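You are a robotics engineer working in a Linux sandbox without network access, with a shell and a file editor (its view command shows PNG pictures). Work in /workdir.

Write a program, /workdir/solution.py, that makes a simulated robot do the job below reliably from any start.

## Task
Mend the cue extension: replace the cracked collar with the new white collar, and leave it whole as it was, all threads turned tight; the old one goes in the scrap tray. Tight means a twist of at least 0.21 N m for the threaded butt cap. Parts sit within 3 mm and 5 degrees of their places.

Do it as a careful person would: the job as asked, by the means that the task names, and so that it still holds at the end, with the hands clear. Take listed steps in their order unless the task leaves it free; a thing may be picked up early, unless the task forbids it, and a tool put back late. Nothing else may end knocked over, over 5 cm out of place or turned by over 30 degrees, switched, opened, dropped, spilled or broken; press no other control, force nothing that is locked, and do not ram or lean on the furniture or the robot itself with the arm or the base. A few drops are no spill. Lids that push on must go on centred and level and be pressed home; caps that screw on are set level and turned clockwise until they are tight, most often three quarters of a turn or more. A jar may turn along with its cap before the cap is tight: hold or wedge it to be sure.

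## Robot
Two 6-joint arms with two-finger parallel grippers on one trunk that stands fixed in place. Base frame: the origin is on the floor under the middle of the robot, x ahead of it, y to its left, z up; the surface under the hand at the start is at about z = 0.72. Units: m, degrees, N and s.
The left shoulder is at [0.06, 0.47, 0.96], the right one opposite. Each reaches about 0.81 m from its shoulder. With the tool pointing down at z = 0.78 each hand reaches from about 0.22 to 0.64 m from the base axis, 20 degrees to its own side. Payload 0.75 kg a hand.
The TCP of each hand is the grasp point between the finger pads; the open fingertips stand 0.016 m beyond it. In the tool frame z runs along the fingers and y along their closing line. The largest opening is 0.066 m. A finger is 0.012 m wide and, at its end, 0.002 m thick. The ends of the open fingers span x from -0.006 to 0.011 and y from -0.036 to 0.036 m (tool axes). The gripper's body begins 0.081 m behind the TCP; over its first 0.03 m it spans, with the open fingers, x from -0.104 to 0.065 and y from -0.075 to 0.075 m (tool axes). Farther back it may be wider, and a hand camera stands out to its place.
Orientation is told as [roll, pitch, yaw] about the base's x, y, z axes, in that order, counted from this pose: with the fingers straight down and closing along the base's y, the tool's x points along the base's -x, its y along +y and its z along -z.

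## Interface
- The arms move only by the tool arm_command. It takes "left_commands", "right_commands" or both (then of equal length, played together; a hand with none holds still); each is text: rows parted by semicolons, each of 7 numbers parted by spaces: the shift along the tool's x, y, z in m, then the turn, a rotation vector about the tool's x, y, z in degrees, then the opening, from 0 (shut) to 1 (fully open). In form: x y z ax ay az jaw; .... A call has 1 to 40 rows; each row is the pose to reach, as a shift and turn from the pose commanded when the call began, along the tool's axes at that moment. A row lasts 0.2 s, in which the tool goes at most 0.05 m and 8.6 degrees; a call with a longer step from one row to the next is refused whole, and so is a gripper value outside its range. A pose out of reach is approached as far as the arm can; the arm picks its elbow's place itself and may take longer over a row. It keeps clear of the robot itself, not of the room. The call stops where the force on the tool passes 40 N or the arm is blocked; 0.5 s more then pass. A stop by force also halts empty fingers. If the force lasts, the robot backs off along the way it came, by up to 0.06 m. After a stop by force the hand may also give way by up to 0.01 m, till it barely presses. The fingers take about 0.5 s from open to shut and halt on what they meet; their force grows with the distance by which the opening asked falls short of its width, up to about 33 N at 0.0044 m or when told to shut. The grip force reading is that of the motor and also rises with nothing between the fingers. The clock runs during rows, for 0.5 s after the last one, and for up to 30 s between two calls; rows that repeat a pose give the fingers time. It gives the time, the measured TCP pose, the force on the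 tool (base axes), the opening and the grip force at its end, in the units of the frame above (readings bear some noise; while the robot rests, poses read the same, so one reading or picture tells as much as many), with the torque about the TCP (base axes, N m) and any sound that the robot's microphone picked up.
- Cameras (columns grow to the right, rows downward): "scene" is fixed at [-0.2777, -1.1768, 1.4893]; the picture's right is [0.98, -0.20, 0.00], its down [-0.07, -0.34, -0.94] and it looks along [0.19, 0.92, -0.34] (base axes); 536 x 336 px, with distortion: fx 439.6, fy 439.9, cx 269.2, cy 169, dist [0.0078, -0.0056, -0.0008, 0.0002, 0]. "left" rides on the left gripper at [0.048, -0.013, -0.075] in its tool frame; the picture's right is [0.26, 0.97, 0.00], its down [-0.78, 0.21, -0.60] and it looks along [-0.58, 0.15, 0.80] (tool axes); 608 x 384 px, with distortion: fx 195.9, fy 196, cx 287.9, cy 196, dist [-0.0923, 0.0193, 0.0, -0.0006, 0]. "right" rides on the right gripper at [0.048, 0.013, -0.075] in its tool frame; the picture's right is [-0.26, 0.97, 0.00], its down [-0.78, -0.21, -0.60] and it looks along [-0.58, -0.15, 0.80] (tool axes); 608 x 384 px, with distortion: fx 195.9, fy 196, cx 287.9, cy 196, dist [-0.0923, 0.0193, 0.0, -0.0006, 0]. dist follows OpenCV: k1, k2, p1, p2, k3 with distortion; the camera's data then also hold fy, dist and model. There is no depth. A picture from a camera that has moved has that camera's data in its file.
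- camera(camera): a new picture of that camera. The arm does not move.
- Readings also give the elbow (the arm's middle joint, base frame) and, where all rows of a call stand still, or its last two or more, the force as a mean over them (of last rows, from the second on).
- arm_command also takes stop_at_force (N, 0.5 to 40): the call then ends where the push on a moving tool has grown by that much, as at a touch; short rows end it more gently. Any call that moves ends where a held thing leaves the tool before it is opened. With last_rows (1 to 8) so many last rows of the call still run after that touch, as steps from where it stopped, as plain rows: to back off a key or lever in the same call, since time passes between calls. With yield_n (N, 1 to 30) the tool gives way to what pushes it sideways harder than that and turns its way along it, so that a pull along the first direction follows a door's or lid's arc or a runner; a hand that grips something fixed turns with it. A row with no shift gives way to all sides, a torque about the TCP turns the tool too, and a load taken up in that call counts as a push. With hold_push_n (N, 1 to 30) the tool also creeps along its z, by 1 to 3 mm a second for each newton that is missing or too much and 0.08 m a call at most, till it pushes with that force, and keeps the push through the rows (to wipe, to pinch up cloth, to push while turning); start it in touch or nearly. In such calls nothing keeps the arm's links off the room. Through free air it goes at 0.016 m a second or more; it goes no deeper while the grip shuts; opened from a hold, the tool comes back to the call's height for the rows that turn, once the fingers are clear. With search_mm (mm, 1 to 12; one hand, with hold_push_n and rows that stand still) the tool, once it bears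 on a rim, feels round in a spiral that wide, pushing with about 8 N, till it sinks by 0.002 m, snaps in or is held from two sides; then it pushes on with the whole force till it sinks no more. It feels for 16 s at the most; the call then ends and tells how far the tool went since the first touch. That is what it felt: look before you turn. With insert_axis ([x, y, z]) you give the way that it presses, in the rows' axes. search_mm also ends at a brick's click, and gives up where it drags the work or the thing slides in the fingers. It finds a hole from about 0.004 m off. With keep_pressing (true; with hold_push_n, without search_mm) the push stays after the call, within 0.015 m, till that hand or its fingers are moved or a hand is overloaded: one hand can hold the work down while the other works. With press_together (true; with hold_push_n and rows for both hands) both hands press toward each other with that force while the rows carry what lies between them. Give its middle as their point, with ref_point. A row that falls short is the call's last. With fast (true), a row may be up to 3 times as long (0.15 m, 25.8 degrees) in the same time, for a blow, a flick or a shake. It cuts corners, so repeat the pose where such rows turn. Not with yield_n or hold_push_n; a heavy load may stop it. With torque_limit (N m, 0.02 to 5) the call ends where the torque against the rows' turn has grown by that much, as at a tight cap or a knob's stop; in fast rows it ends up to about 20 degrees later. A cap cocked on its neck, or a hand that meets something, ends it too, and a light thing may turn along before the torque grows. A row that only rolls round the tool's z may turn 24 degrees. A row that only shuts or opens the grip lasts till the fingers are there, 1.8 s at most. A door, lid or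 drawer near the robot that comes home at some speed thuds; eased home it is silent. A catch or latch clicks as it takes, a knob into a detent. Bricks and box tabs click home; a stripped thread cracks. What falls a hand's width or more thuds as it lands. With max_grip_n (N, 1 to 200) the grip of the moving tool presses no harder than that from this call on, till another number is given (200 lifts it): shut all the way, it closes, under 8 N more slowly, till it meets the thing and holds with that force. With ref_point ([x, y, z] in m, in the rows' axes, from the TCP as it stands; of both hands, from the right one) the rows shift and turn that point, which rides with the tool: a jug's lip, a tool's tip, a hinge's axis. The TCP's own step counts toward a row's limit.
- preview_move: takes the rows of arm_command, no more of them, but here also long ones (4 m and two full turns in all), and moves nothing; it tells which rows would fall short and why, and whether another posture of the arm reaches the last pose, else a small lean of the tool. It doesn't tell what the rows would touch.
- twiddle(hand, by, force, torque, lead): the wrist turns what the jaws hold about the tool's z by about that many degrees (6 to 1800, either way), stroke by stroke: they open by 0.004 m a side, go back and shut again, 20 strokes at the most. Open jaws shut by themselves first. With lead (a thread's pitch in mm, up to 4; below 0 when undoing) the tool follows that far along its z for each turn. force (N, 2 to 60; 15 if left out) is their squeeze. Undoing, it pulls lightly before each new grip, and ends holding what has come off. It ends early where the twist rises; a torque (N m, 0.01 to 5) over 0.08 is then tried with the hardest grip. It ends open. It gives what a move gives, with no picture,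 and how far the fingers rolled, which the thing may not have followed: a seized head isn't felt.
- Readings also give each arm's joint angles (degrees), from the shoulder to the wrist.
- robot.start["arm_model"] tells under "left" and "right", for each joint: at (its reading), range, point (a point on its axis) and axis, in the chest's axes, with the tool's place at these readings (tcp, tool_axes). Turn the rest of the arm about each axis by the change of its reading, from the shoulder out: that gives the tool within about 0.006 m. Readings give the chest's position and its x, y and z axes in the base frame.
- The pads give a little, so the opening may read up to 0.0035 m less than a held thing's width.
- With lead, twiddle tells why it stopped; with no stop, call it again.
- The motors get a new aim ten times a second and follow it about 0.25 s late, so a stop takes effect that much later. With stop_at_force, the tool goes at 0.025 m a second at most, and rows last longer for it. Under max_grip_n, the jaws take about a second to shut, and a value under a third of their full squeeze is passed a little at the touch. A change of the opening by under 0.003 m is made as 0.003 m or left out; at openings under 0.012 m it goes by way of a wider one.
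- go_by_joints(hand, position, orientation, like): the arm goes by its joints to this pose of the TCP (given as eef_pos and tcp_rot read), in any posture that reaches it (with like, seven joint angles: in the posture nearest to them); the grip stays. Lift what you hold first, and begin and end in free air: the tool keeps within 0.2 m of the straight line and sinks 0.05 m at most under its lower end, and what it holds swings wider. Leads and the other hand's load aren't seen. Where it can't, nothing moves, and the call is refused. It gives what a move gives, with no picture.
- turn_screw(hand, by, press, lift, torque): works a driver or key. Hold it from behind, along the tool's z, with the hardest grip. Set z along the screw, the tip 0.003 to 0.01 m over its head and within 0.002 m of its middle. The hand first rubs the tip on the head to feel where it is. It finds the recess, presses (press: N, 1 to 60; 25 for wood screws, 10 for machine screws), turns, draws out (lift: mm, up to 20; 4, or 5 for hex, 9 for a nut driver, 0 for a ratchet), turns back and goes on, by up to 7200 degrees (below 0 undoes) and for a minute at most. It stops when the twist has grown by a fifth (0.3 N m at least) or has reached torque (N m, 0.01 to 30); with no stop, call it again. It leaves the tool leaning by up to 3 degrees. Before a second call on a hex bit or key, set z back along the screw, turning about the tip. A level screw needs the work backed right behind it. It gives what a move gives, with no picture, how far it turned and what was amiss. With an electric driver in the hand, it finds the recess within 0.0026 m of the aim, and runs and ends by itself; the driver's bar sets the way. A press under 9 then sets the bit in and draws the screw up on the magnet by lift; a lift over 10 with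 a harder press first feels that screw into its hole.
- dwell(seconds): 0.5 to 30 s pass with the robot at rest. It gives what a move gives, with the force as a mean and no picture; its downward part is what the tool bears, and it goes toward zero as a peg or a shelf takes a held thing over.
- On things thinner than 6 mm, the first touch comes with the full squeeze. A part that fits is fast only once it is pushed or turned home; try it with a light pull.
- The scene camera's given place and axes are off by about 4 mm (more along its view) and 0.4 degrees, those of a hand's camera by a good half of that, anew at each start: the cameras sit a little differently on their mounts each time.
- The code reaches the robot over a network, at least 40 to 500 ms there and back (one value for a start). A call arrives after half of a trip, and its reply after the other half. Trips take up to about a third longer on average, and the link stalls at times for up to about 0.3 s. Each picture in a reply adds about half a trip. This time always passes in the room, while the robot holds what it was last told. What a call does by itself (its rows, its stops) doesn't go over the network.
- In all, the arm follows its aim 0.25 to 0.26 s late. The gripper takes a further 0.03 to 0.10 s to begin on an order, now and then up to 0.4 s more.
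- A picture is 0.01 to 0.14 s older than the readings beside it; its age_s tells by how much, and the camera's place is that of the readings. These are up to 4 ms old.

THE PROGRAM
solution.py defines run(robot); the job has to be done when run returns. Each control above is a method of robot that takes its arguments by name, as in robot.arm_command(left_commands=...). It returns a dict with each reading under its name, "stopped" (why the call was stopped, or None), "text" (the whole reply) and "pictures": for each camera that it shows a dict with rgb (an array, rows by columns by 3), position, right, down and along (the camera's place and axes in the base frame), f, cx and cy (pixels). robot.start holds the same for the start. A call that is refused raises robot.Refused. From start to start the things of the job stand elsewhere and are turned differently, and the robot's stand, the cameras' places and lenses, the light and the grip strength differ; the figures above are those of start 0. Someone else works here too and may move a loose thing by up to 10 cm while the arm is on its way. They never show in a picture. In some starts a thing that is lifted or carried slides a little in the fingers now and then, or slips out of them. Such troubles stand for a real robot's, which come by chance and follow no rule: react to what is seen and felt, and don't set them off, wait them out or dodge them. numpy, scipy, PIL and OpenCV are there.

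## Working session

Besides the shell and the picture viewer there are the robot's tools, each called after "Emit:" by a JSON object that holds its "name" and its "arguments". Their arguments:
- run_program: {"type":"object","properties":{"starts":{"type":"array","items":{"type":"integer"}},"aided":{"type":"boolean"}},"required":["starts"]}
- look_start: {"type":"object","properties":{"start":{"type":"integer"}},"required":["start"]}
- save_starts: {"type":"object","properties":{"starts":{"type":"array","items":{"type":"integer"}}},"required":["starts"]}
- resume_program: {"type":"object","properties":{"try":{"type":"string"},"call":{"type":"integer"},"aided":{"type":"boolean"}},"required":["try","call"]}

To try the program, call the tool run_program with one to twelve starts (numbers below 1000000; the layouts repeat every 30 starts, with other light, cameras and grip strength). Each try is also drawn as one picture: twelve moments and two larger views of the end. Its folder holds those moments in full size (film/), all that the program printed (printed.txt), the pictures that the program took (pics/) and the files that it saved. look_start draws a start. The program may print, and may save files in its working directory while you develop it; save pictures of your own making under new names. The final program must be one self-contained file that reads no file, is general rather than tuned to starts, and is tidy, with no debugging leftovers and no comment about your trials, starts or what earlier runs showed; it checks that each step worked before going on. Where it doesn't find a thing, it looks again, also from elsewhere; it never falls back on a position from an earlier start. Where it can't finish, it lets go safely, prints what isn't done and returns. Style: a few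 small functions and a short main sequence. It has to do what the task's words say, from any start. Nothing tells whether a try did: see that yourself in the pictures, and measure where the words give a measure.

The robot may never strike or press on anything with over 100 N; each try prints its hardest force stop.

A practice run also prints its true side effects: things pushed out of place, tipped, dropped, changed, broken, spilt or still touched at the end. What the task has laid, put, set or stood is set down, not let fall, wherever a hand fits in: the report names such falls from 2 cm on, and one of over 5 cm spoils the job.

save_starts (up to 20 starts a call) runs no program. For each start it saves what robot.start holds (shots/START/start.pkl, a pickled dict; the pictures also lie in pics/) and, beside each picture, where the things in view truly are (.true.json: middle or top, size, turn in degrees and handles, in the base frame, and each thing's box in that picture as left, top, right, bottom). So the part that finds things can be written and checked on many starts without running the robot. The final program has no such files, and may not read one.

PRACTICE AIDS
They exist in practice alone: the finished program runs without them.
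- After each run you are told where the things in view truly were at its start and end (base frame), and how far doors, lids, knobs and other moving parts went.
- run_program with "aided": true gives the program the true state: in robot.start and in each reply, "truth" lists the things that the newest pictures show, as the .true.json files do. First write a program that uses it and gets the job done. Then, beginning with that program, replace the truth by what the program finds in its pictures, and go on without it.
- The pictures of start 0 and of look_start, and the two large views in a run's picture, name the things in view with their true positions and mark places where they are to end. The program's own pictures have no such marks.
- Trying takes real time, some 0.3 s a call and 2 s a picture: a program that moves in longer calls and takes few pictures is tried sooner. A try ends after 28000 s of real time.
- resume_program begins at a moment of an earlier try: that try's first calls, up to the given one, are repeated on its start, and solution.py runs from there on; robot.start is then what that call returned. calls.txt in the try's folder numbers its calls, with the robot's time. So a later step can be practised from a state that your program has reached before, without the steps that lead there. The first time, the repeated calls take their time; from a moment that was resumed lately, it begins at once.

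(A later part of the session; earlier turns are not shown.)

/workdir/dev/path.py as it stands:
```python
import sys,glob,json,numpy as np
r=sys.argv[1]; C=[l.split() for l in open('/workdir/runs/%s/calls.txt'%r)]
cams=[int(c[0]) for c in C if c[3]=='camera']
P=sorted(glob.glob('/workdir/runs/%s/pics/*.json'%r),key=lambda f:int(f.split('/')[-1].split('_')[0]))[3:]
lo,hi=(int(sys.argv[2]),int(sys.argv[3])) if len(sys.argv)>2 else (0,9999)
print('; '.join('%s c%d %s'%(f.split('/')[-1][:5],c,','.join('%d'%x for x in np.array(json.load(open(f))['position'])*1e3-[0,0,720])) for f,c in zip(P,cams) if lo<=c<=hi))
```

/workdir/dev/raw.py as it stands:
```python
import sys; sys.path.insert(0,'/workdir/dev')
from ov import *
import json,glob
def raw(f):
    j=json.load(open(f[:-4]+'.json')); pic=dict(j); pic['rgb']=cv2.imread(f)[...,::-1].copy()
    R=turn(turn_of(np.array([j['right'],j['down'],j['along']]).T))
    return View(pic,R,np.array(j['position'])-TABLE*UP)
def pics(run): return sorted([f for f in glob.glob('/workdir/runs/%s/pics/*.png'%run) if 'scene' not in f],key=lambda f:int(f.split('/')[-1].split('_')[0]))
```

```bash
cd /workdir; python3 dev/ends2.py 039 9023 9031 9060 9104 9149 9158 9198 9225 9267 9272 9312 9355; cp /tmp/m.png /tmp/ends.png; python3 dev/path.py 039_start9149 | tr ';' '\n' | awk '{printf "%s %s %s; ", $1,$2,$3}' | cut -c1-3200
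```

```text
005_l c4 371,134,355; 009_r c7 373,-132,355; 012_r c9 379,-236,315; 013_r c10 379,-236,315; 014_r c11 379,-236,315; 016_r c13 336,-190,296; 019_r c15 406,-288,275; 021_r c17 423,-207,259; 024_r c19 470,-244,259; 026_r c21 423,-208,259; 028_r c23 424,-211,260; 032_r c26 424,-211,261; 034_r c28 425,-210,234; 039_r c32 424,-211,259; 042_r c34 352,-32,264; 044_r c36 483,-111,259; 058_r c47 452,-135,252; 060_r c49 426,-212,264; 066_r c53 519,-157,221; 077_r c62 522,-156,222; 088_r c71 523,-155,226; 099_r c80 523,-156,224; 109_r c88 522,-155,228; 118_r c96 436,-202,273; 121_r c98 367,-16,264; 135_r c110 350,-30,266; 137_r c112 428,-211,264; 140_r c115 427,-213,223; 142_r c117 426,-210,200; 146_r c120 425,-210,259; 148_r c122 377,-304,265; 161_r c133 354,-303,260; 163_r c135 424,-211,261; 166_r c138 425,-212,210; 168_r c140 426,-211,188; 174_r c145 423,-213,259; 176_r c147 306,-212,266; 188_r c158 304,-221,261; 191_r c160 424,-212,262; 194_r c163 427,-212,197; 196_r c165 426,-211,171; 199_r c168 424,-212,271; 202_r c170 262,-182,276; 214_r c181 266,-169,262; 216_r c183 426,-211,262; 219_r c186 428,-211,167; 221_r c188 425,-211,149; 225_r c191 424,-211,260; 227_r c193 283,-103,265; 239_r c204 273,-102,264; 241_r c206 425,-214,262; 243_r c208 381,-131,263; 247_r c211 414,-220,143; 249_r c213 412,-220,123; 253_r c217 411,-221,250; 255_r c219 332,-178,254; 256_r c220 332,-178,254; 269_r c232 376,-137,264; 271_r c234 374,-141,264; 273_r c236 469,-243,265; 277_r c239 574,-289,90; 279_r c241 573,-288,72; 286_r c248 573,-291,97; 291_r c252 366,-105,250; 303_r c264 417,-84,252; 307_r c267 446,-56,106; 309_r c269 444,-57,89; 316_r c276 449,-54,110; 319_r c279 422,-214,265; 323_r c282 422,-214,248; 331_r c290 424,-209,263; 333_r c292 274,-98,262; 336_r c295 265,-86,108; 339_r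 c297 264,-88,90; 343_r c301 263,-89,114; 346_r c304 427,-211,259; 350_r c308 425,-211,249; 361_r c318 425,-212,263; 363_r c320 269,-167,262; 366_r c323 271,-167,119; 368_r c325 269,-169,97; 372_r c329 267,-169,128; 375_r c332 425,-212,271; 380_r c336 425,-212,261; 389_r c345 426,-211,261; 391_r c347 307,-218,266; 394_r c350 309,-220,107; 397_r c353 306,-220,263; 400_r c355 315,-283,261; 403_r c358 308,-273,98; 405_r c360 306,-273,79; 410_r c365 304,-275,108; 413_r c368 417,-215,251; 419_r c374 418,-217,243; 429_r c383 425,-210,263; 431_r c385 358,-302,264; 434_r c388 358,-302,102; 436_r c390 357,-303,87; 439_r c393 357,-303,117; 442_r c396 426,-211,259; 448_r c401 426,-211,251; 456_r c409 425,-210,262; 458_r c411 348,-27,265; 461_l c414 319,28,293; 462_l c415 319,28,293; 464_l c417 372,78,326; 466_l c419 247,2,309; 470_r c422 349,-30,251; 474_r c426 372,56,126; 476_r c428 372,55,99; 485_r c437 371,53,121; 488_r c440 440,-203,275; 495_r c446 439,-203,260; 504_r c455 425,-211,263; 508_r c459 531,-190,220; 518_r c468 532,-188,219; 528_r c477 533,-189,219; 537_r c486 533,-189,219; 547_r c495 532,-189,217; 559_r c506 442,-156,221; 562_r c509 425,-211,264; 564_r c511 452,-138,250; 567_r c514 489,-104,114; 569_r c516 485,-107,86; 576_r c523 485,-106,114; 579_r c526 424,-212,267; 582_r c529 425,-212,252; 591_r c537 425,-211,263; 592_r c538 425,-211,263; 594_r c540 437,-202,274; 605_r c551 425,-21
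```

View /tmp/ends.png

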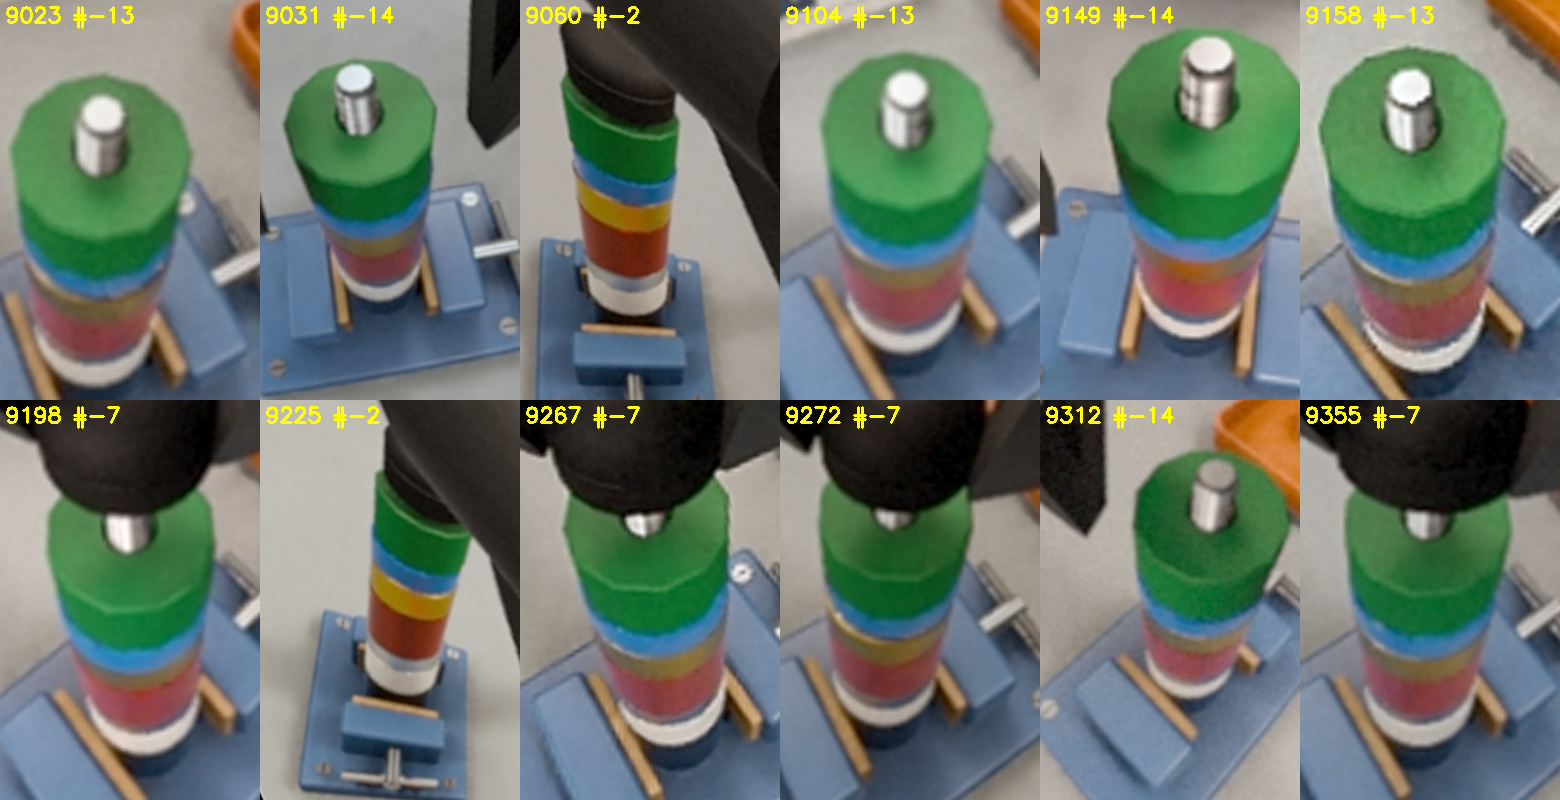

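Emit:
{"name": "run_program", "arguments": {"starts": [12004,12035,12066,12099,12131,12163,12196,12229,12261,12294,12326,12358]}}

```text
start 12004: the program ran to its end; ended at 968 s after 556 calls; force stops 0; side effects: none; picture: runs/040_start12004/film.png
truly, at the start (base frame, m): white collar middle [0.519, 0.235, 0.729], turned 131.0 degrees; silver trim ring middle [0.415, 0.06, 0.788], turned -90.0 degrees; red wooden sleeve middle [0.415, 0.06, 0.807], turned -90.0 degrees; brass balance weight middle [0.415, 0.06, 0.828], turned -90.0 degrees; blue inlay ring middle [0.415, 0.06, 0.84], turned -90.0 degrees; threaded butt cap middle [0.415, 0.06, 0.855], turned -90.0 degrees; push-on bumper middle [0.415, 0.06, 0.876], turned -90.0 degrees; cracked collar middle [0.415, 0.06, 0.774], turned -90.0 degrees; scrap tray top [0.455, -0.1, 0.724], turned -90.0 degrees; orange scrap tray middle [0.455, -0.1, 0.732], turned -90.0 degrees
truly, at the end (base frame, m): threaded butt cap middle [0.415, 0.06, 0.855], turned -132.0 degrees; push-on bumper middle [0.415, 0.06, 0.876], turned -88.0 degrees; cracked collar middle [0.461, -0.095, 0.733], turned -129.0 degrees; scrap tray top [0.455, -0.1, 0.724], turned -90.0 degrees; red tape gun middle [0.364, 0.465, 0.749], turned 0.0 degrees
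truly, parts that move: brown carton right top flap turns from 90 (shut) to 0 (open) degrees: -0 at the start, -0 to -0 on the way, -0 at the end; brown carton back wall turns from 90 (shut) to 0 (open) degrees: 178 at the start, 178 to 178 on the way, 178 at the end; brown carton back top flap turns from 90 (shut) to 0 (open) degrees: 0 at the start, 0 to 0 on the way, 0 at the end; brown carton back bottom flap turns from 90 (shut) to 0 (open) degrees: 0 at the start, 0 to 0 on the way, 0 at the end; brown carton right wall turns from 90 (shut) to 0 (open) degrees: 2 at the start, 2 to 2 on the way, 2 at the end
The cue extension is mended.

start 12035: the program ran to its end; ended at 971 s after 610 calls; force stops 0; side effects: none; picture: runs/040_start12035/film.png
truly, at the start (base frame, m): white collar middle [0.409, 0.183, 0.729], turned -56.0 degrees; silver trim ring middle [0.415, 0.06, 0.788], turned -90.0 degrees; red wooden sleeve middle [0.415, 0.06, 0.807], turned -90.0 degrees; brass balance weight middle [0.415, 0.06, 0.828], turned -90.0 degrees; blue inlay ring middle [0.415, 0.06, 0.84], turned -90.0 degrees; threaded butt cap middle [0.415, 0.06, 0.855], turned -90.0 degrees; push-on bumper middle [0.415, 0.06, 0.876], turned -90.0 degrees; cracked collar middle [0.415, 0.06, 0.774], turned -90.0 degrees; scrap tray top [0.455, -0.1, 0.724], turned -90.0 degrees; orange scrap tray middle [0.455, -0.1, 0.732], turned -90.0 degrees
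truly, at the end (base frame, m): white collar middle [0.415, 0.06, 0.774], turned -63.0 degrees; red wooden sleeve middle [0.415, 0.06, 0.807], turned -86.0 degrees; brass balance weight middle [0.415, 0.06, 0.828], turned -51.0 degrees; threaded butt cap middle [0.415, 0.06, 0.855], turned -137.0 degrees; push-on bumper middle [0.415, 0.06, 0.876], turned -100.0 degrees; cracked collar middle [0.458, -0.096, 0.733], turned -152.0 degrees; scrap tray top [0.455, -0.1, 0.724], turned -90.0 degrees; red tape gun middle [0.364, 0.465, 0.749], turned 0.0 degrees; orange scrap tray middle [0.455, -0.1, 0.732], turned -90.0 degrees
truly, parts that move: brown carton right top flap turns from 90 (shut) to 0 (open) degrees: -0 at the start, -0 to -0 on the way, -0 at the end; brown carton back wall turns from 90 (shut) to 0 (open) degrees: 178 at the start, 178 to 178 on the way, 178 at the end; brown carton back top flap turns from 90 (shut) to 0 (open) degrees: 0 at the start, 0 to 0 on the way, 0 at the end; brown carton back bottom flap turns from 90 (shut) to 0 (open) degrees: 0 at the start, 0 to 0 on the way, 0 at the end; brown carton right wall turns from 90 (shut) to 0 (open) degrees: 2 at the start, 2 to 2 on the way, 2 at the end
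The cue extension is mended.

start 12066: the program ran to its end; ended at 901 s after 586 calls; force stops 0; side effects: none; picture: runs/040_start12066/film.png
truly, at the start (base frame, m): white collar middle [0.384, 0.153, 0.729], turned 163.0 degrees; silver trim ring middle [0.415, 0.06, 0.788], turned -90.0 degrees; red wooden sleeve middle [0.415, 0.06, 0.807], turned -90.0 degrees; brass balance weight middle [0.415, 0.06, 0.828], turned -90.0 degrees; blue inlay ring middle [0.415, 0.06, 0.84], turned -90.0 degrees; threaded butt cap middle [0.415, 0.06, 0.855], turned -90.0 degrees; push-on bumper middle [0.415, 0.06, 0.876], turned -90.0 degrees; cracked collar middle [0.415, 0.06, 0.774], turned -90.0 degrees; scrap tray top [0.455, -0.1, 0.724], turned -90.0 degrees; red tape gun middle [0.364, 0.465, 0.749], turned 0.0 degrees; cue extension leaflet middle [0.683, 0.119, 0.853], turned -71.0 degrees; orange scrap tray middle [0.455, -0.1, 0.732], turned -90.0 degrees
truly, at the end (base frame, m): white collar middle [0.415, 0.06, 0.774], turned 170.0 degrees; red wooden sleeve middle [0.415, 0.06, 0.807], turned -86.0 degrees; brass balance weight middle [0.415, 0.06, 0.828], turned -86.0 degrees; threaded butt cap middle [0.415, 0.06, 0.855], turned -121.0 degrees; push-on bumper middle [0.415, 0.06, 0.876], turned -91.0 degrees; cracked collar middle [0.46, -0.096, 0.733], turned -121.0 degrees; scrap tray top [0.455, -0.1, 0.724], turned -90.0 degrees; red tape gun middle [0.364, 0.465, 0.749], turned 0.0 degrees; orange scrap tray middle [0.455, -0.1, 0.732], turned -90.0 degrees
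truly, parts that move: brown carton right top flap turns from 90 (shut) to 0 (open) degrees: -0 at the start, -0 to -0 on the way, -0 at the end; brown carton back wall turns from 90 (shut) to 0 (open) degrees: 178 at the start, 178 to 178 on the way, 178 at the end; brown carton back top flap turns from 90 (shut) to 0 (open) degrees: 0 at the start, 0 to 0 on the way, 0 at the end; brown carton back bottom flap turns from 90 (shut) to 0 (open) degrees: 0 at the start, 0 to 0 on the way, 0 at the end
The cue extension is mended.

start 12099: the program ran to its end; ended at 767 s after 537 calls; force stops 0; side effects: none; picture: runs/040_start12099/film.png
truly, at the start (base frame, m): white collar middle [0.318, 0.177, 0.729], turned -174.0 degrees; silver trim ring middle [0.465, 0.11, 0.788], turned -90.0 degrees; red wooden sleeve middle [0.465, 0.11, 0.807], turned -90.0 degrees; brass balance weight middle [0.465, 0.11, 0.828], turned -90.0 degrees; blue inlay ring middle [0.465, 0.11, 0.84], turned -90.0 degrees; threaded butt cap middle [0.465, 0.11, 0.855], turned -90.0 degrees; push-on bumper middle [0.465, 0.11, 0.876], turned -90.0 degrees; cracked collar middle [0.465, 0.11, 0.774], turned -90.0 degrees; scrap tray top [0.505, -0.05, 0.724], turned -90.0 degrees; orange scrap tray middle [0.505, -0.05, 0.732], turned -90.0 degrees
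truly, at the end (base frame, m): red wooden sleeve middle [0.465, 0.109, 0.807], turned -81.0 degrees; brass balance weight middle [0.465, 0.11, 0.828], turned -83.0 degrees; blue inlay ring middle [0.465, 0.11, 0.84], turned -89.0 degrees; threaded butt cap middle [0.465, 0.11, 0.855], turned -125.0 degrees; push-on bumper middle [0.465, 0.11, 0.876], turned -84.0 degrees; cracked collar middle [0.506, -0.053, 0.733], turned -91.0 degrees; scrap tray top [0.505, -0.051, 0.724], turned -90.0 degrees; red tape gun middle [0.414, 0.515, 0.749], turned 0.0 degrees
truly, parts that move: brown carton right wall turns from 90 (shut) to 0 (open) degrees: 2 at the start, 2 to 2 on the way, 2 at the end; brown carton right top flap turns from 90 (shut) to 0 (open) degrees: -0 at the start, -0 to -0 on the way, -0 at the end
The cue extension is mended.

start 12131: the program ran to its end; ended at 815 s after 516 calls; force stops 0; side effects: none; picture: runs/040_start12131/film.png
truly, at the start (base frame, m): white collar middle [0.308, 0.11, 0.729], turned -88.0 degrees; silver trim ring middle [0.465, 0.11, 0.788], turned -90.0 degrees; red wooden sleeve middle [0.465, 0.11, 0.807], turned -90.0 degrees; threaded butt cap middle [0.465, 0.11, 0.855], turned -90.0 degrees; push-on bumper middle [0.465, 0.11, 0.876], turned -90.0 degrees; cracked collar middle [0.465, 0.11, 0.774], turned -90.0 degrees; scrap tray top [0.505, -0.05, 0.724], turned -90.0 degrees; orange scrap tray middle [0.505, -0.05, 0.732], turned -90.0 degrees
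truly, at the end (base frame, m): red wooden sleeve middle [0.465, 0.109, 0.807], turned -97.0 degrees; blue inlay ring middle [0.465, 0.11, 0.84], turned -89.0 degrees; threaded butt cap middle [0.465, 0.11, 0.855], turned -113.0 degrees; push-on bumper middle [0.465, 0.11, 0.876], turned -89.0 degrees; cracked collar middle [0.506, -0.053, 0.733], turned -87.0 degrees; scrap tray top [0.506, -0.051, 0.724], turned -90.0 degrees; red tape gun middle [0.414, 0.515, 0.749], turned 0.0 degrees
truly, parts that move: brown carton right wall turns from 90 (shut) to 0 (open) degrees: 2 at the start, 2 to 2 on the way, 2 at the end; brown carton right top flap turns from 90 (shut) to 0 (open) degrees: -0 at the start, -0 to -0 on the way, -0 at the end; brown carton back wall turns from 90 (shut) to 0 (open) degrees: 178 at the start, 178 to 178 on the way, 178 at the end; brown carton back top flap turns from 90 (shut) to 0 (open) degrees: 0 at the start, 0 to 0 on the way, 0 at the end; brown carton back bottom flap turns from 90 (shut) to 0 (open) degrees: 0 at the start, 0 to 0 on the way, 0 at the end
Trying again: the red sleeve is not where it was
The cue extension is mended.

start 12163: the program ran to its end; ended at 829 s after 535 calls; force stops 0; side effects: none; picture: runs/040_start12163/film.png
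truly, at the start (base frame, m): white collar middle [0.294, 0.145, 0.729], turned -162.0 degrees; red wooden sleeve middle [0.465, 0.11, 0.807], turned -90.0 degrees; brass balance weight middle [0.465, 0.11, 0.828], turned -90.0 degrees; blue inlay ring middle [0.465, 0.11, 0.84], turned -90.0 degrees; threaded butt cap middle [0.465, 0.11, 0.855], turned -90.0 degrees; push-on bumper middle [0.465, 0.11, 0.876], turned -90.0 degrees; cracked collar middle [0.465, 0.11, 0.774], turned -90.0 degrees; scrap tray top [0.505, -0.05, 0.724], turned -90.0 degrees; orange scrap tray middle [0.505, -0.05, 0.732], turned -90.0 degrees
truly, at the end (base frame, m): brass balance weight middle [0.465, 0.11, 0.828], turned -90.0 degrees; blue inlay ring middle [0.465, 0.11, 0.84], turned -88.0 degrees; threaded butt cap middle [0.465, 0.11, 0.855], turned -131.0 degrees; push-on bumper middle [0.465, 0.11, 0.876], turned -82.0 degrees; cracked collar middle [0.508, -0.052, 0.733], turned -86.0 degrees; scrap tray top [0.504, -0.05, 0.724], turned -91.0 degrees; red tape gun middle [0.414, 0.515, 0.749], turned 0.0 degrees
truly, parts that move: brown carton right wall turns from 90 (shut) to 0 (open) degrees: 2 at the start, 2 to 2 on the way, 2 at the end; brown carton right top flap turns from 90 (shut) to 0 (open) degrees: -0 at the start, -0 to -0 on the way, -0 at the end
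Trying again: the bumper is not where it was
The cue extension is mended.

start 12196: the program ran to its end; ended at 786 s after 583 calls; force stops 0; side effects: none; picture: runs/040_start12196/film.png
truly, at the start (base frame, m): white collar middle [0.339, -0.086, 0.729], turned -173.0 degrees; silver trim ring middle [0.415, 0.06, 0.788], turned -90.0 degrees; red wooden sleeve middle [0.415, 0.06, 0.807], turned -90.0 degrees; brass balance weight middle [0.415, 0.06, 0.828], turned -90.0 degrees; blue inlay ring middle [0.415, 0.06, 0.84], turned -90.0 degrees; threaded butt cap middle [0.415, 0.06, 0.855], turned -90.0 degrees; push-on bumper middle [0.415, 0.06, 0.876], turned -90.0 degrees; cracked collar middle [0.415, 0.06, 0.774], turned -90.0 degrees; scrap tray top [0.455, -0.1, 0.724], turned -90.0 degrees; orange scrap tray middle [0.455, -0.1, 0.732], turned -90.0 degrees; cue extension leaflet middle [0.641, 0.045, 0.853], turned -89.0 degrees
truly, at the end (base frame, m): threaded butt cap middle [0.415, 0.06, 0.855], turned -128.0 degrees; push-on bumper middle [0.415, 0.06, 0.876], turned -88.0 degrees; cracked collar middle [0.457, -0.099, 0.733], turned -157.0 degrees; scrap tray top [0.455, -0.1, 0.724], turned -90.0 degrees; red tape gun middle [0.364, 0.465, 0.749], turned 0.0 degrees
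truly, parts that move: brown carton right top flap turns from 90 (shut) to 0 (open) degrees: -0 at the start, -0 to -0 on the way, -0 at the end
The cue extension is mended.

start 12229: the program ran to its end; ended at 1029 s after 546 calls; force stops 0; side effects: none; picture: runs/040_start12229/film.png
truly, at the start (base frame, m): white collar middle [0.322, -0.057, 0.729], turned 0.0 degrees; silver trim ring middle [0.415, 0.06, 0.788], turned -90.0 degrees; red wooden sleeve middle [0.415, 0.06, 0.807], turned -90.0 degrees; brass balance weight middle [0.415, 0.06, 0.828], turned -90.0 degrees; blue inlay ring middle [0.415, 0.06, 0.84], turned -90.0 degrees; threaded butt cap middle [0.415, 0.06, 0.855], turned -90.0 degrees; push-on bumper middle [0.415, 0.06, 0.876], turned -90.0 degrees; cracked collar middle [0.415, 0.06, 0.774], turned -90.0 degrees; scrap tray top [0.455, -0.1, 0.724], turned -90.0 degrees; orange scrap tray middle [0.455, -0.1, 0.732], turned -90.0 degrees; red tape gun middle [0.364, 0.465, 0.749], turned 0.0 degrees
truly, at the end (base frame, m): threaded butt cap middle [0.415, 0.06, 0.855], turned -136.0 degrees; push-on bumper middle [0.415, 0.06, 0.876], turned -98.0 degrees; cracked collar middle [0.459, -0.096, 0.733], turned -136.0 degrees; scrap tray top [0.455, -0.1, 0.724], turned -90.0 degrees; red tape gun middle [0.364, 0.465, 0.749], turned 0.0 degrees; orange scrap tray middle [0.455, -0.1, 0.732], turned -90.0 degrees
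truly, parts that move: brown carton right top flap turns from 90 (shut) to 0 (open) degrees: -0 at the start, -0 to -0 on the way, -0 at the end; brown carton back wall turns from 90 (shut) to 0 (open) degrees: 178 at the start, 178 to 178 on the way, 178 at the end; brown carton back top flap turns from 90 (shut) to 0 (open) degrees: 0 at the start, 0 to 0 on the way, 0 at the end; brown carton back bottom flap turns from 90 (shut) to 0 (open) degrees: 0 at the start, 0 to 0 on the way, 0 at the end; brown carton right wall turns from 90 (shut) to 0 (open) degrees: 2 at the start, 2 to 2 on the way, 2 at the end; brown carton right bottom flap turns from 90 (shut) to 0 (open) degrees: -0 at the start, -0 to -0 on the way, -0 at the end
The cue extension is mended.

start 12261: the program ran to its end; ended at 871 s after 507 calls; force stops 0; side effects: none; picture: runs/040_start12261/film.png
truly, at the start (base frame, m): white collar middle [0.517, 0.182, 0.729], turned 22.0 degrees; silver trim ring middle [0.465, 0.11, 0.788], turned -90.0 degrees; red wooden sleeve middle [0.465, 0.11, 0.807], turned -90.0 degrees; brass balance weight middle [0.465, 0.11, 0.828], turned -90.0 degrees; blue inlay ring middle [0.465, 0.11, 0.84], turned -90.0 degrees; threaded butt cap middle [0.465, 0.11, 0.855], turned -90.0 degrees; push-on bumper middle [0.465, 0.11, 0.876], turned -90.0 degrees; cracked collar middle [0.465, 0.11, 0.774], turned -90.0 degrees; scrap tray top [0.505, -0.05, 0.724], turned -90.0 degrees; orange scrap tray middle [0.505, -0.05, 0.732], turned -90.0 degrees
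truly, at the end (base frame, m): red wooden sleeve middle [0.465, 0.11, 0.807], turned -86.0 degrees; blue inlay ring middle [0.465, 0.11, 0.84], turned -88.0 degrees; threaded butt cap middle [0.465, 0.11, 0.855], turned -114.0 degrees; push-on bumper middle [0.465, 0.11, 0.876], turned -89.0 degrees; cracked collar middle [0.507, -0.057, 0.733], turned -83.0 degrees; scrap tray top [0.505, -0.05, 0.724], turned -90.0 degrees; red tape gun middle [0.414, 0.515, 0.749], turned 0.0 degrees
truly, parts that move: brown carton right wall turns from 90 (shut) to 0 (open) degrees: 2 at the start, 2 to 2 on the way, 2 at the end; brown carton right top flap turns from 90 (shut) to 0 (open) degrees: -0 at the start, -0 to -0 on the way, -0 at the end; brown carton back wall turns from 90 (shut) to 0 (open) degrees: 178 at the start, 178 to 178 on the way, 178 at the end; brown carton back top flap turns from 90 (shut) to 0 (open) degrees: 0 at the start, 0 to 0 on the way, 0 at the end
The cue extension is mended.

start 12294: the program ran to its end; ended at 801 s after 580 calls; force stops 0; side effects: none; picture: runs/040_start12294/film.png
truly, at the start (base frame, m): white collar middle [0.308, -0.026, 0.729], turned 104.0 degrees; silver trim ring middle [0.415, 0.06, 0.788], turned -90.0 degrees; red wooden sleeve middle [0.415, 0.06, 0.807], turned -90.0 degrees; brass balance weight middle [0.415, 0.06, 0.828], turned -90.0 degrees; blue inlay ring middle [0.415, 0.06, 0.84], turned -90.0 degrees; threaded butt cap middle [0.415, 0.06, 0.855], turned -90.0 degrees; push-on bumper middle [0.415, 0.06, 0.876], turned -90.0 degrees; cracked collar middle [0.415, 0.06, 0.774], turned -90.0 degrees; scrap tray top [0.455, -0.1, 0.724], turned -90.0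 degrees; orange scrap tray middle [0.455, -0.1, 0.732], turned -90.0 degrees
truly, at the end (base frame, m): threaded butt cap middle [0.415, 0.06, 0.855], turned -136.0 degrees; push-on bumper middle [0.415, 0.06, 0.876], turned -86.0 degrees; cracked collar middle [0.462, -0.094, 0.733], turned -141.0 degrees; scrap tray top [0.455, -0.1, 0.724], turned -90.0 degrees; red tape gun middle [0.364, 0.465, 0.749], turned 0.0 degrees
truly, parts that move: brown carton right top flap turns from 90 (shut) to 0 (open) degrees: -0 at the start, -0 to -0 on the way, -0 at the end; brown carton back wall turns from 90 (shut) to 0 (open) degrees: 178 at the start, 178 to 178 on the way, 178 at the end; brown carton back top flap turns from 90 (shut) to 0 (open) degrees: 0 at the start, 0 to 0 on the way, 0 at the end; brown carton right wall turns from 90 (shut) to 0 (open) degrees: 2 at the start, 2 to 2 on the way, 2 at the end
The cue extension is mended.

start 12326: the program ran to its end; ended at 913 s after 563 calls; force stops 0; side effects: none; picture: runs/040_start12326/film.png
truly, at the start (base frame, m): white collar middle [0.372, 0.144, 0.729], turned 125.0 degrees; silver trim ring middle [0.415, 0.06, 0.788], turned -90.0 degrees; red wooden sleeve middle [0.415, 0.06, 0.807], turned -90.0 degrees; brass balance weight middle [0.415, 0.06, 0.828], turned -90.0 degrees; cracked collar middle [0.415, 0.06, 0.774], turned -90.0 degrees; scrap tray top [0.455, -0.1, 0.724], turned -90.0 degrees; orange scrap tray middle [0.455, -0.1, 0.732], turned -90.0 degrees; red tape gun middle [0.364, 0.465, 0.749], turned 0.0 degrees
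truly, at the end (base frame, m): threaded butt cap middle [0.415, 0.06, 0.855], turned -127.0 degrees; push-on bumper middle [0.415, 0.06, 0.876], turned -89.0 degrees; cracked collar middle [0.461, -0.099, 0.733], turned -154.0 degrees; scrap tray top [0.455, -0.1, 0.724], turned -90.0 degrees; red tape gun middle [0.364, 0.465, 0.749], turned 0.0 degrees
truly, parts that move: brown carton right wall turns from 90 (shut) to 0 (open) degrees: 2 at the start, 2 to 2 on the way, 2 at the end; brown carton right top flap turns from 90 (shut) to 0 (open) degrees: -0 at the start, -0 to -0 on the way, -0 at the end; brown carton back wall turns from 90 (shut) to 0 (open) degrees: 178 at the start, 178 to 178 on the way, 178 at the end; brown carton back top flap turns from 90 (shut) to 0 (open) degrees: 0 at the start, 0 to 0 on the way, 0 at the end; brown carton back bottom flap turns from 90 (shut) to 0 (open) degrees: 0 at the start, 0 to 0 on the way, 0 at the end
The cue extension is mended.

start 12358: the program ran to its end; ended at 828 s after 585 calls; force stops 0; side effects: none; picture: runs/040_start12358/film.png
truly, at the start (base frame, m): white collar middle [0.352, 0.011, 0.729], turned 89.0 degrees; silver trim ring middle [0.415, 0.06, 0.788], turned -90.0 degrees; red wooden sleeve middle [0.415, 0.06, 0.807], turned -90.0 degrees; brass balance weight middle [0.415, 0.06, 0.828], turned -90.0 degrees; blue inlay ring middle [0.415, 0.06, 0.84], turned -90.0 degrees; threaded butt cap middle [0.415, 0.06, 0.855], turned -90.0 degrees; push-on bumper middle [0.415, 0.06, 0.876], turned -90.0 degrees; cracked collar middle [0.415, 0.06, 0.774], turned -90.0 degrees; scrap tray top [0.455, -0.1, 0.724], turned -90.0 degrees; orange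 scrap tray middle [0.455, -0.1, 0.732], turned -90.0 degrees
truly, at the end (base frame, m): white collar middle [0.415, 0.06, 0.774], turned 38.0 degrees; red wooden sleeve middle [0.415, 0.06, 0.807], turned -87.0 degrees; brass balance weight middle [0.415, 0.06, 0.828], turned -86.0 degrees; blue inlay ring middle [0.415, 0.06, 0.84], turned -89.0 degrees; threaded butt cap middle [0.415, 0.06, 0.855], turned -135.0 degrees; push-on bumper middle [0.415, 0.06, 0.876], turned -92.0 degrees; cracked collar middle [0.46, -0.096, 0.733], turned -115.0 degrees; scrap tray top [0.455, -0.1, 0.724], turned -90.0 degrees; red tape gun middle [0.364, 0.465, 0.749], turned 0.0 degrees
truly, parts that move: brown carton right top flap turns from 90 (shut) to 0 (open) degrees: -0 at the start, -0 to -0 on the way, -0 at the end; brown carton back wall turns from 90 (shut) to 0 (open) degrees: 178 at the start, 178 to 178 on the way, 178 at the end; brown carton back top flap turns from 90 (shut) to 0 (open) degrees: 0 at the start, 0 to 0 on the way, 0 at the end
The cue extension is mended.
```

```bash
cd /workdir; md5sum solution.py; wc -l solution.py; python3 dev/ends2.py 040 12004 12035 12066 12099 12131 12163 12196 12229 12261 12294 12326 12358; ls -la /tmp/m.png
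```

```text
66ce22684ff71a9107e8078d542c7a08  solution.py
1261 solution.py
-rw-r--r-- 1 agent agent 1544884 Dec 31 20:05 /tmp/m.png
```

View /tmp/m.png

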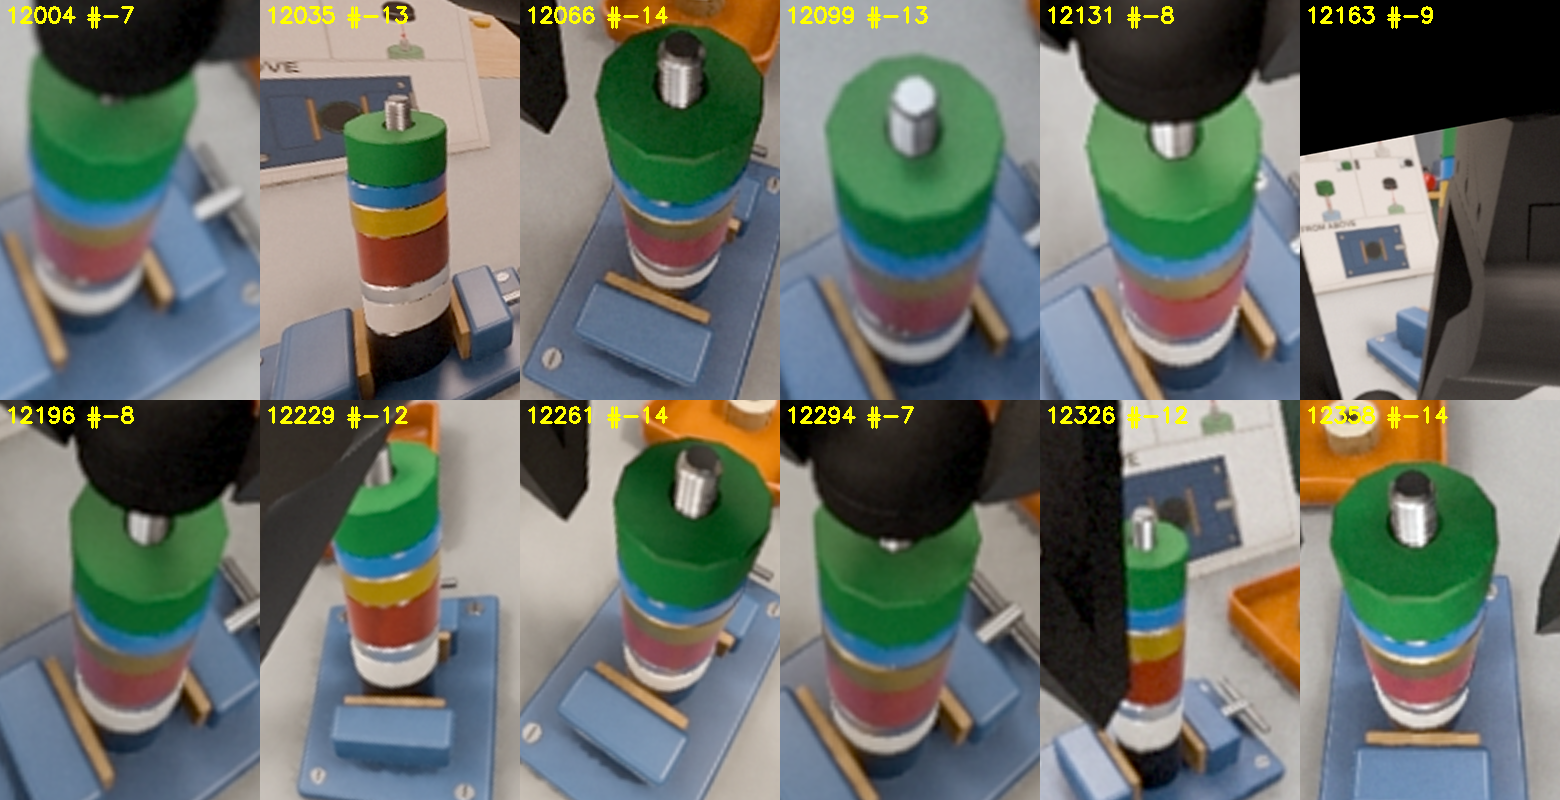

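```bash
cd /workdir; cat dev/ends2.py; ls -d */*040*12163* *040* 2>/dev/null | head; find . -maxdepth 3 -path '*12163*' | head -20
```

```text
import sys; sys.path.insert(0,'/workdir/dev')
from raw import *
ROD={}
for s in range(30):
    for f in glob.glob('/workdir/shots/%d/pics/*.true.json'%s):
        T=json.load(open(f)); T=T if isinstance(T,list) else T.get('things',T)
        for t in T:
            if ('sleeve' in t['name'] or 'butt' in t['name']) and 'centre' in t: ROD[s]=np.array(t['centre'])*FLAT
for k,xy in {0:(.415,-.04),15:(.415,-.04),20:(.415,-.04),23:(.515,.11),14:(.465,.06),3:(.465,.16),7:(.465,.16),27:(.465,.16),**{k:(.465,.11) for k in (9,10,11,12,13,17,21)}}.items(): ROD.setdefault(k,np.r_[xy,0])
for k in range(30): ROD.setdefault(k,np.array([.415,.06,0]))
ims=[]
for s in sys.argv[2:]:
    rod=ROD[int(s)%30]
    P=pics('%s_start%s'%(sys.argv[1],s)); best=None
    for f in P[-14:]:
        v=raw(f); line=rod+np.linspace(.04,.14,11)[:,None]*UP; px=v.project(line)
        ok=(((line-v.eye)@v.R[:,2])>.03)&(px>10).all(1)&(px<[598,374]).all(1)&(v.sample(v.colours[...,BLACK],px)<.5)
        sc=ok.mean()**4*np.linalg.norm(px[0]-px[-1])*(np.abs(px).max()<900)
        if best is None or sc>best[0]: best=sc,f,v
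    _,f,v=best; c=v.project(rod+.11*UP); a,b=v.project(rod+.04*UP),v.project(rod+.165*UP)
    size=max(np.linalg.norm(a-b)*1.7,90); ang=np.degrees(np.arctan2(*(b-a)*[1,-1]))
    M=cv2.getRotationMatrix2D(tuple(map(float,c)),ang,400/size); M[:,2]+=[130,200]-c
    im=cv2.warpAffine((255*(cv2.imread(f)/255.)**.7).astype('u1'),M,(260,400),flags=cv2.INTER_CUBIC)
    cv2.putText(im,'%s #%d'%(s,P.index(f)-len(P)),(5,22),0,.7,(0,255,255),2); ims.append(im)
while len(ims)%6: ims.append(ims[0]*0)
cv2.imwrite('/tmp/m.png',np.vstack([np.hstack(ims[i:i+6]) for i in range(0,len(ims),6)]))
runs/040_start12163
./runs/040_start12163
./runs/040_start12163/film
./runs/040_start12163/calls.txt
./runs/040_start12163/solution.py
./runs/040_start12163/printed.txt
./runs/040_start12163/pics
./runs/040_start12163/film.png
```

```bash
cd /workdir; cat runs/040_start12163/printed.txt; ls runs/040_start12163/film; ls runs/040_start12163/pics | grep png | tail -24; python3 - <<'E'
import glob,cv2,numpy as np
P=sorted(glob.glob('/workdir/runs/040_start12163/pics/*.png'))[-16:]
ims=[]
for f in P:
    im=cv2.resize(cv2.imread(f),(456,288)); im=(255*(im/255.)**.7).astype('u1')
    cv2.putText(im,f.split('/')[-1],(5,20),0,.6,(0,255,255),2); ims.append(im)
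cv2.imwrite('/tmp/m2.png',np.vstack([np.hstack(ims[i:i+4]) for i in range(0,16,4)]))
E
```

```text
Trying again: the bumper is not where it was
The cue extension is mended.
00_0s.png
01_40s.png
02_64s.png
03_104s.png
04_151s.png
05_210s.png
06_262s.png
07_361s.png
08_497s.png
09_647s.png
10_730s.png
11_829s.png
450_left.png
464_left.png
469_left.png
481_left.png
491_left.png
500_left.png
511_left.png
524_left.png
527_left.png
529_left.png
532_left.png
535_left.png
537_left.png
540_left.png
542_left.png
548_left.png
551_left.png
555_left.png
565_left.png
566_left.png
568_left.png
583_left.png
585_left.png
587_left.png
```

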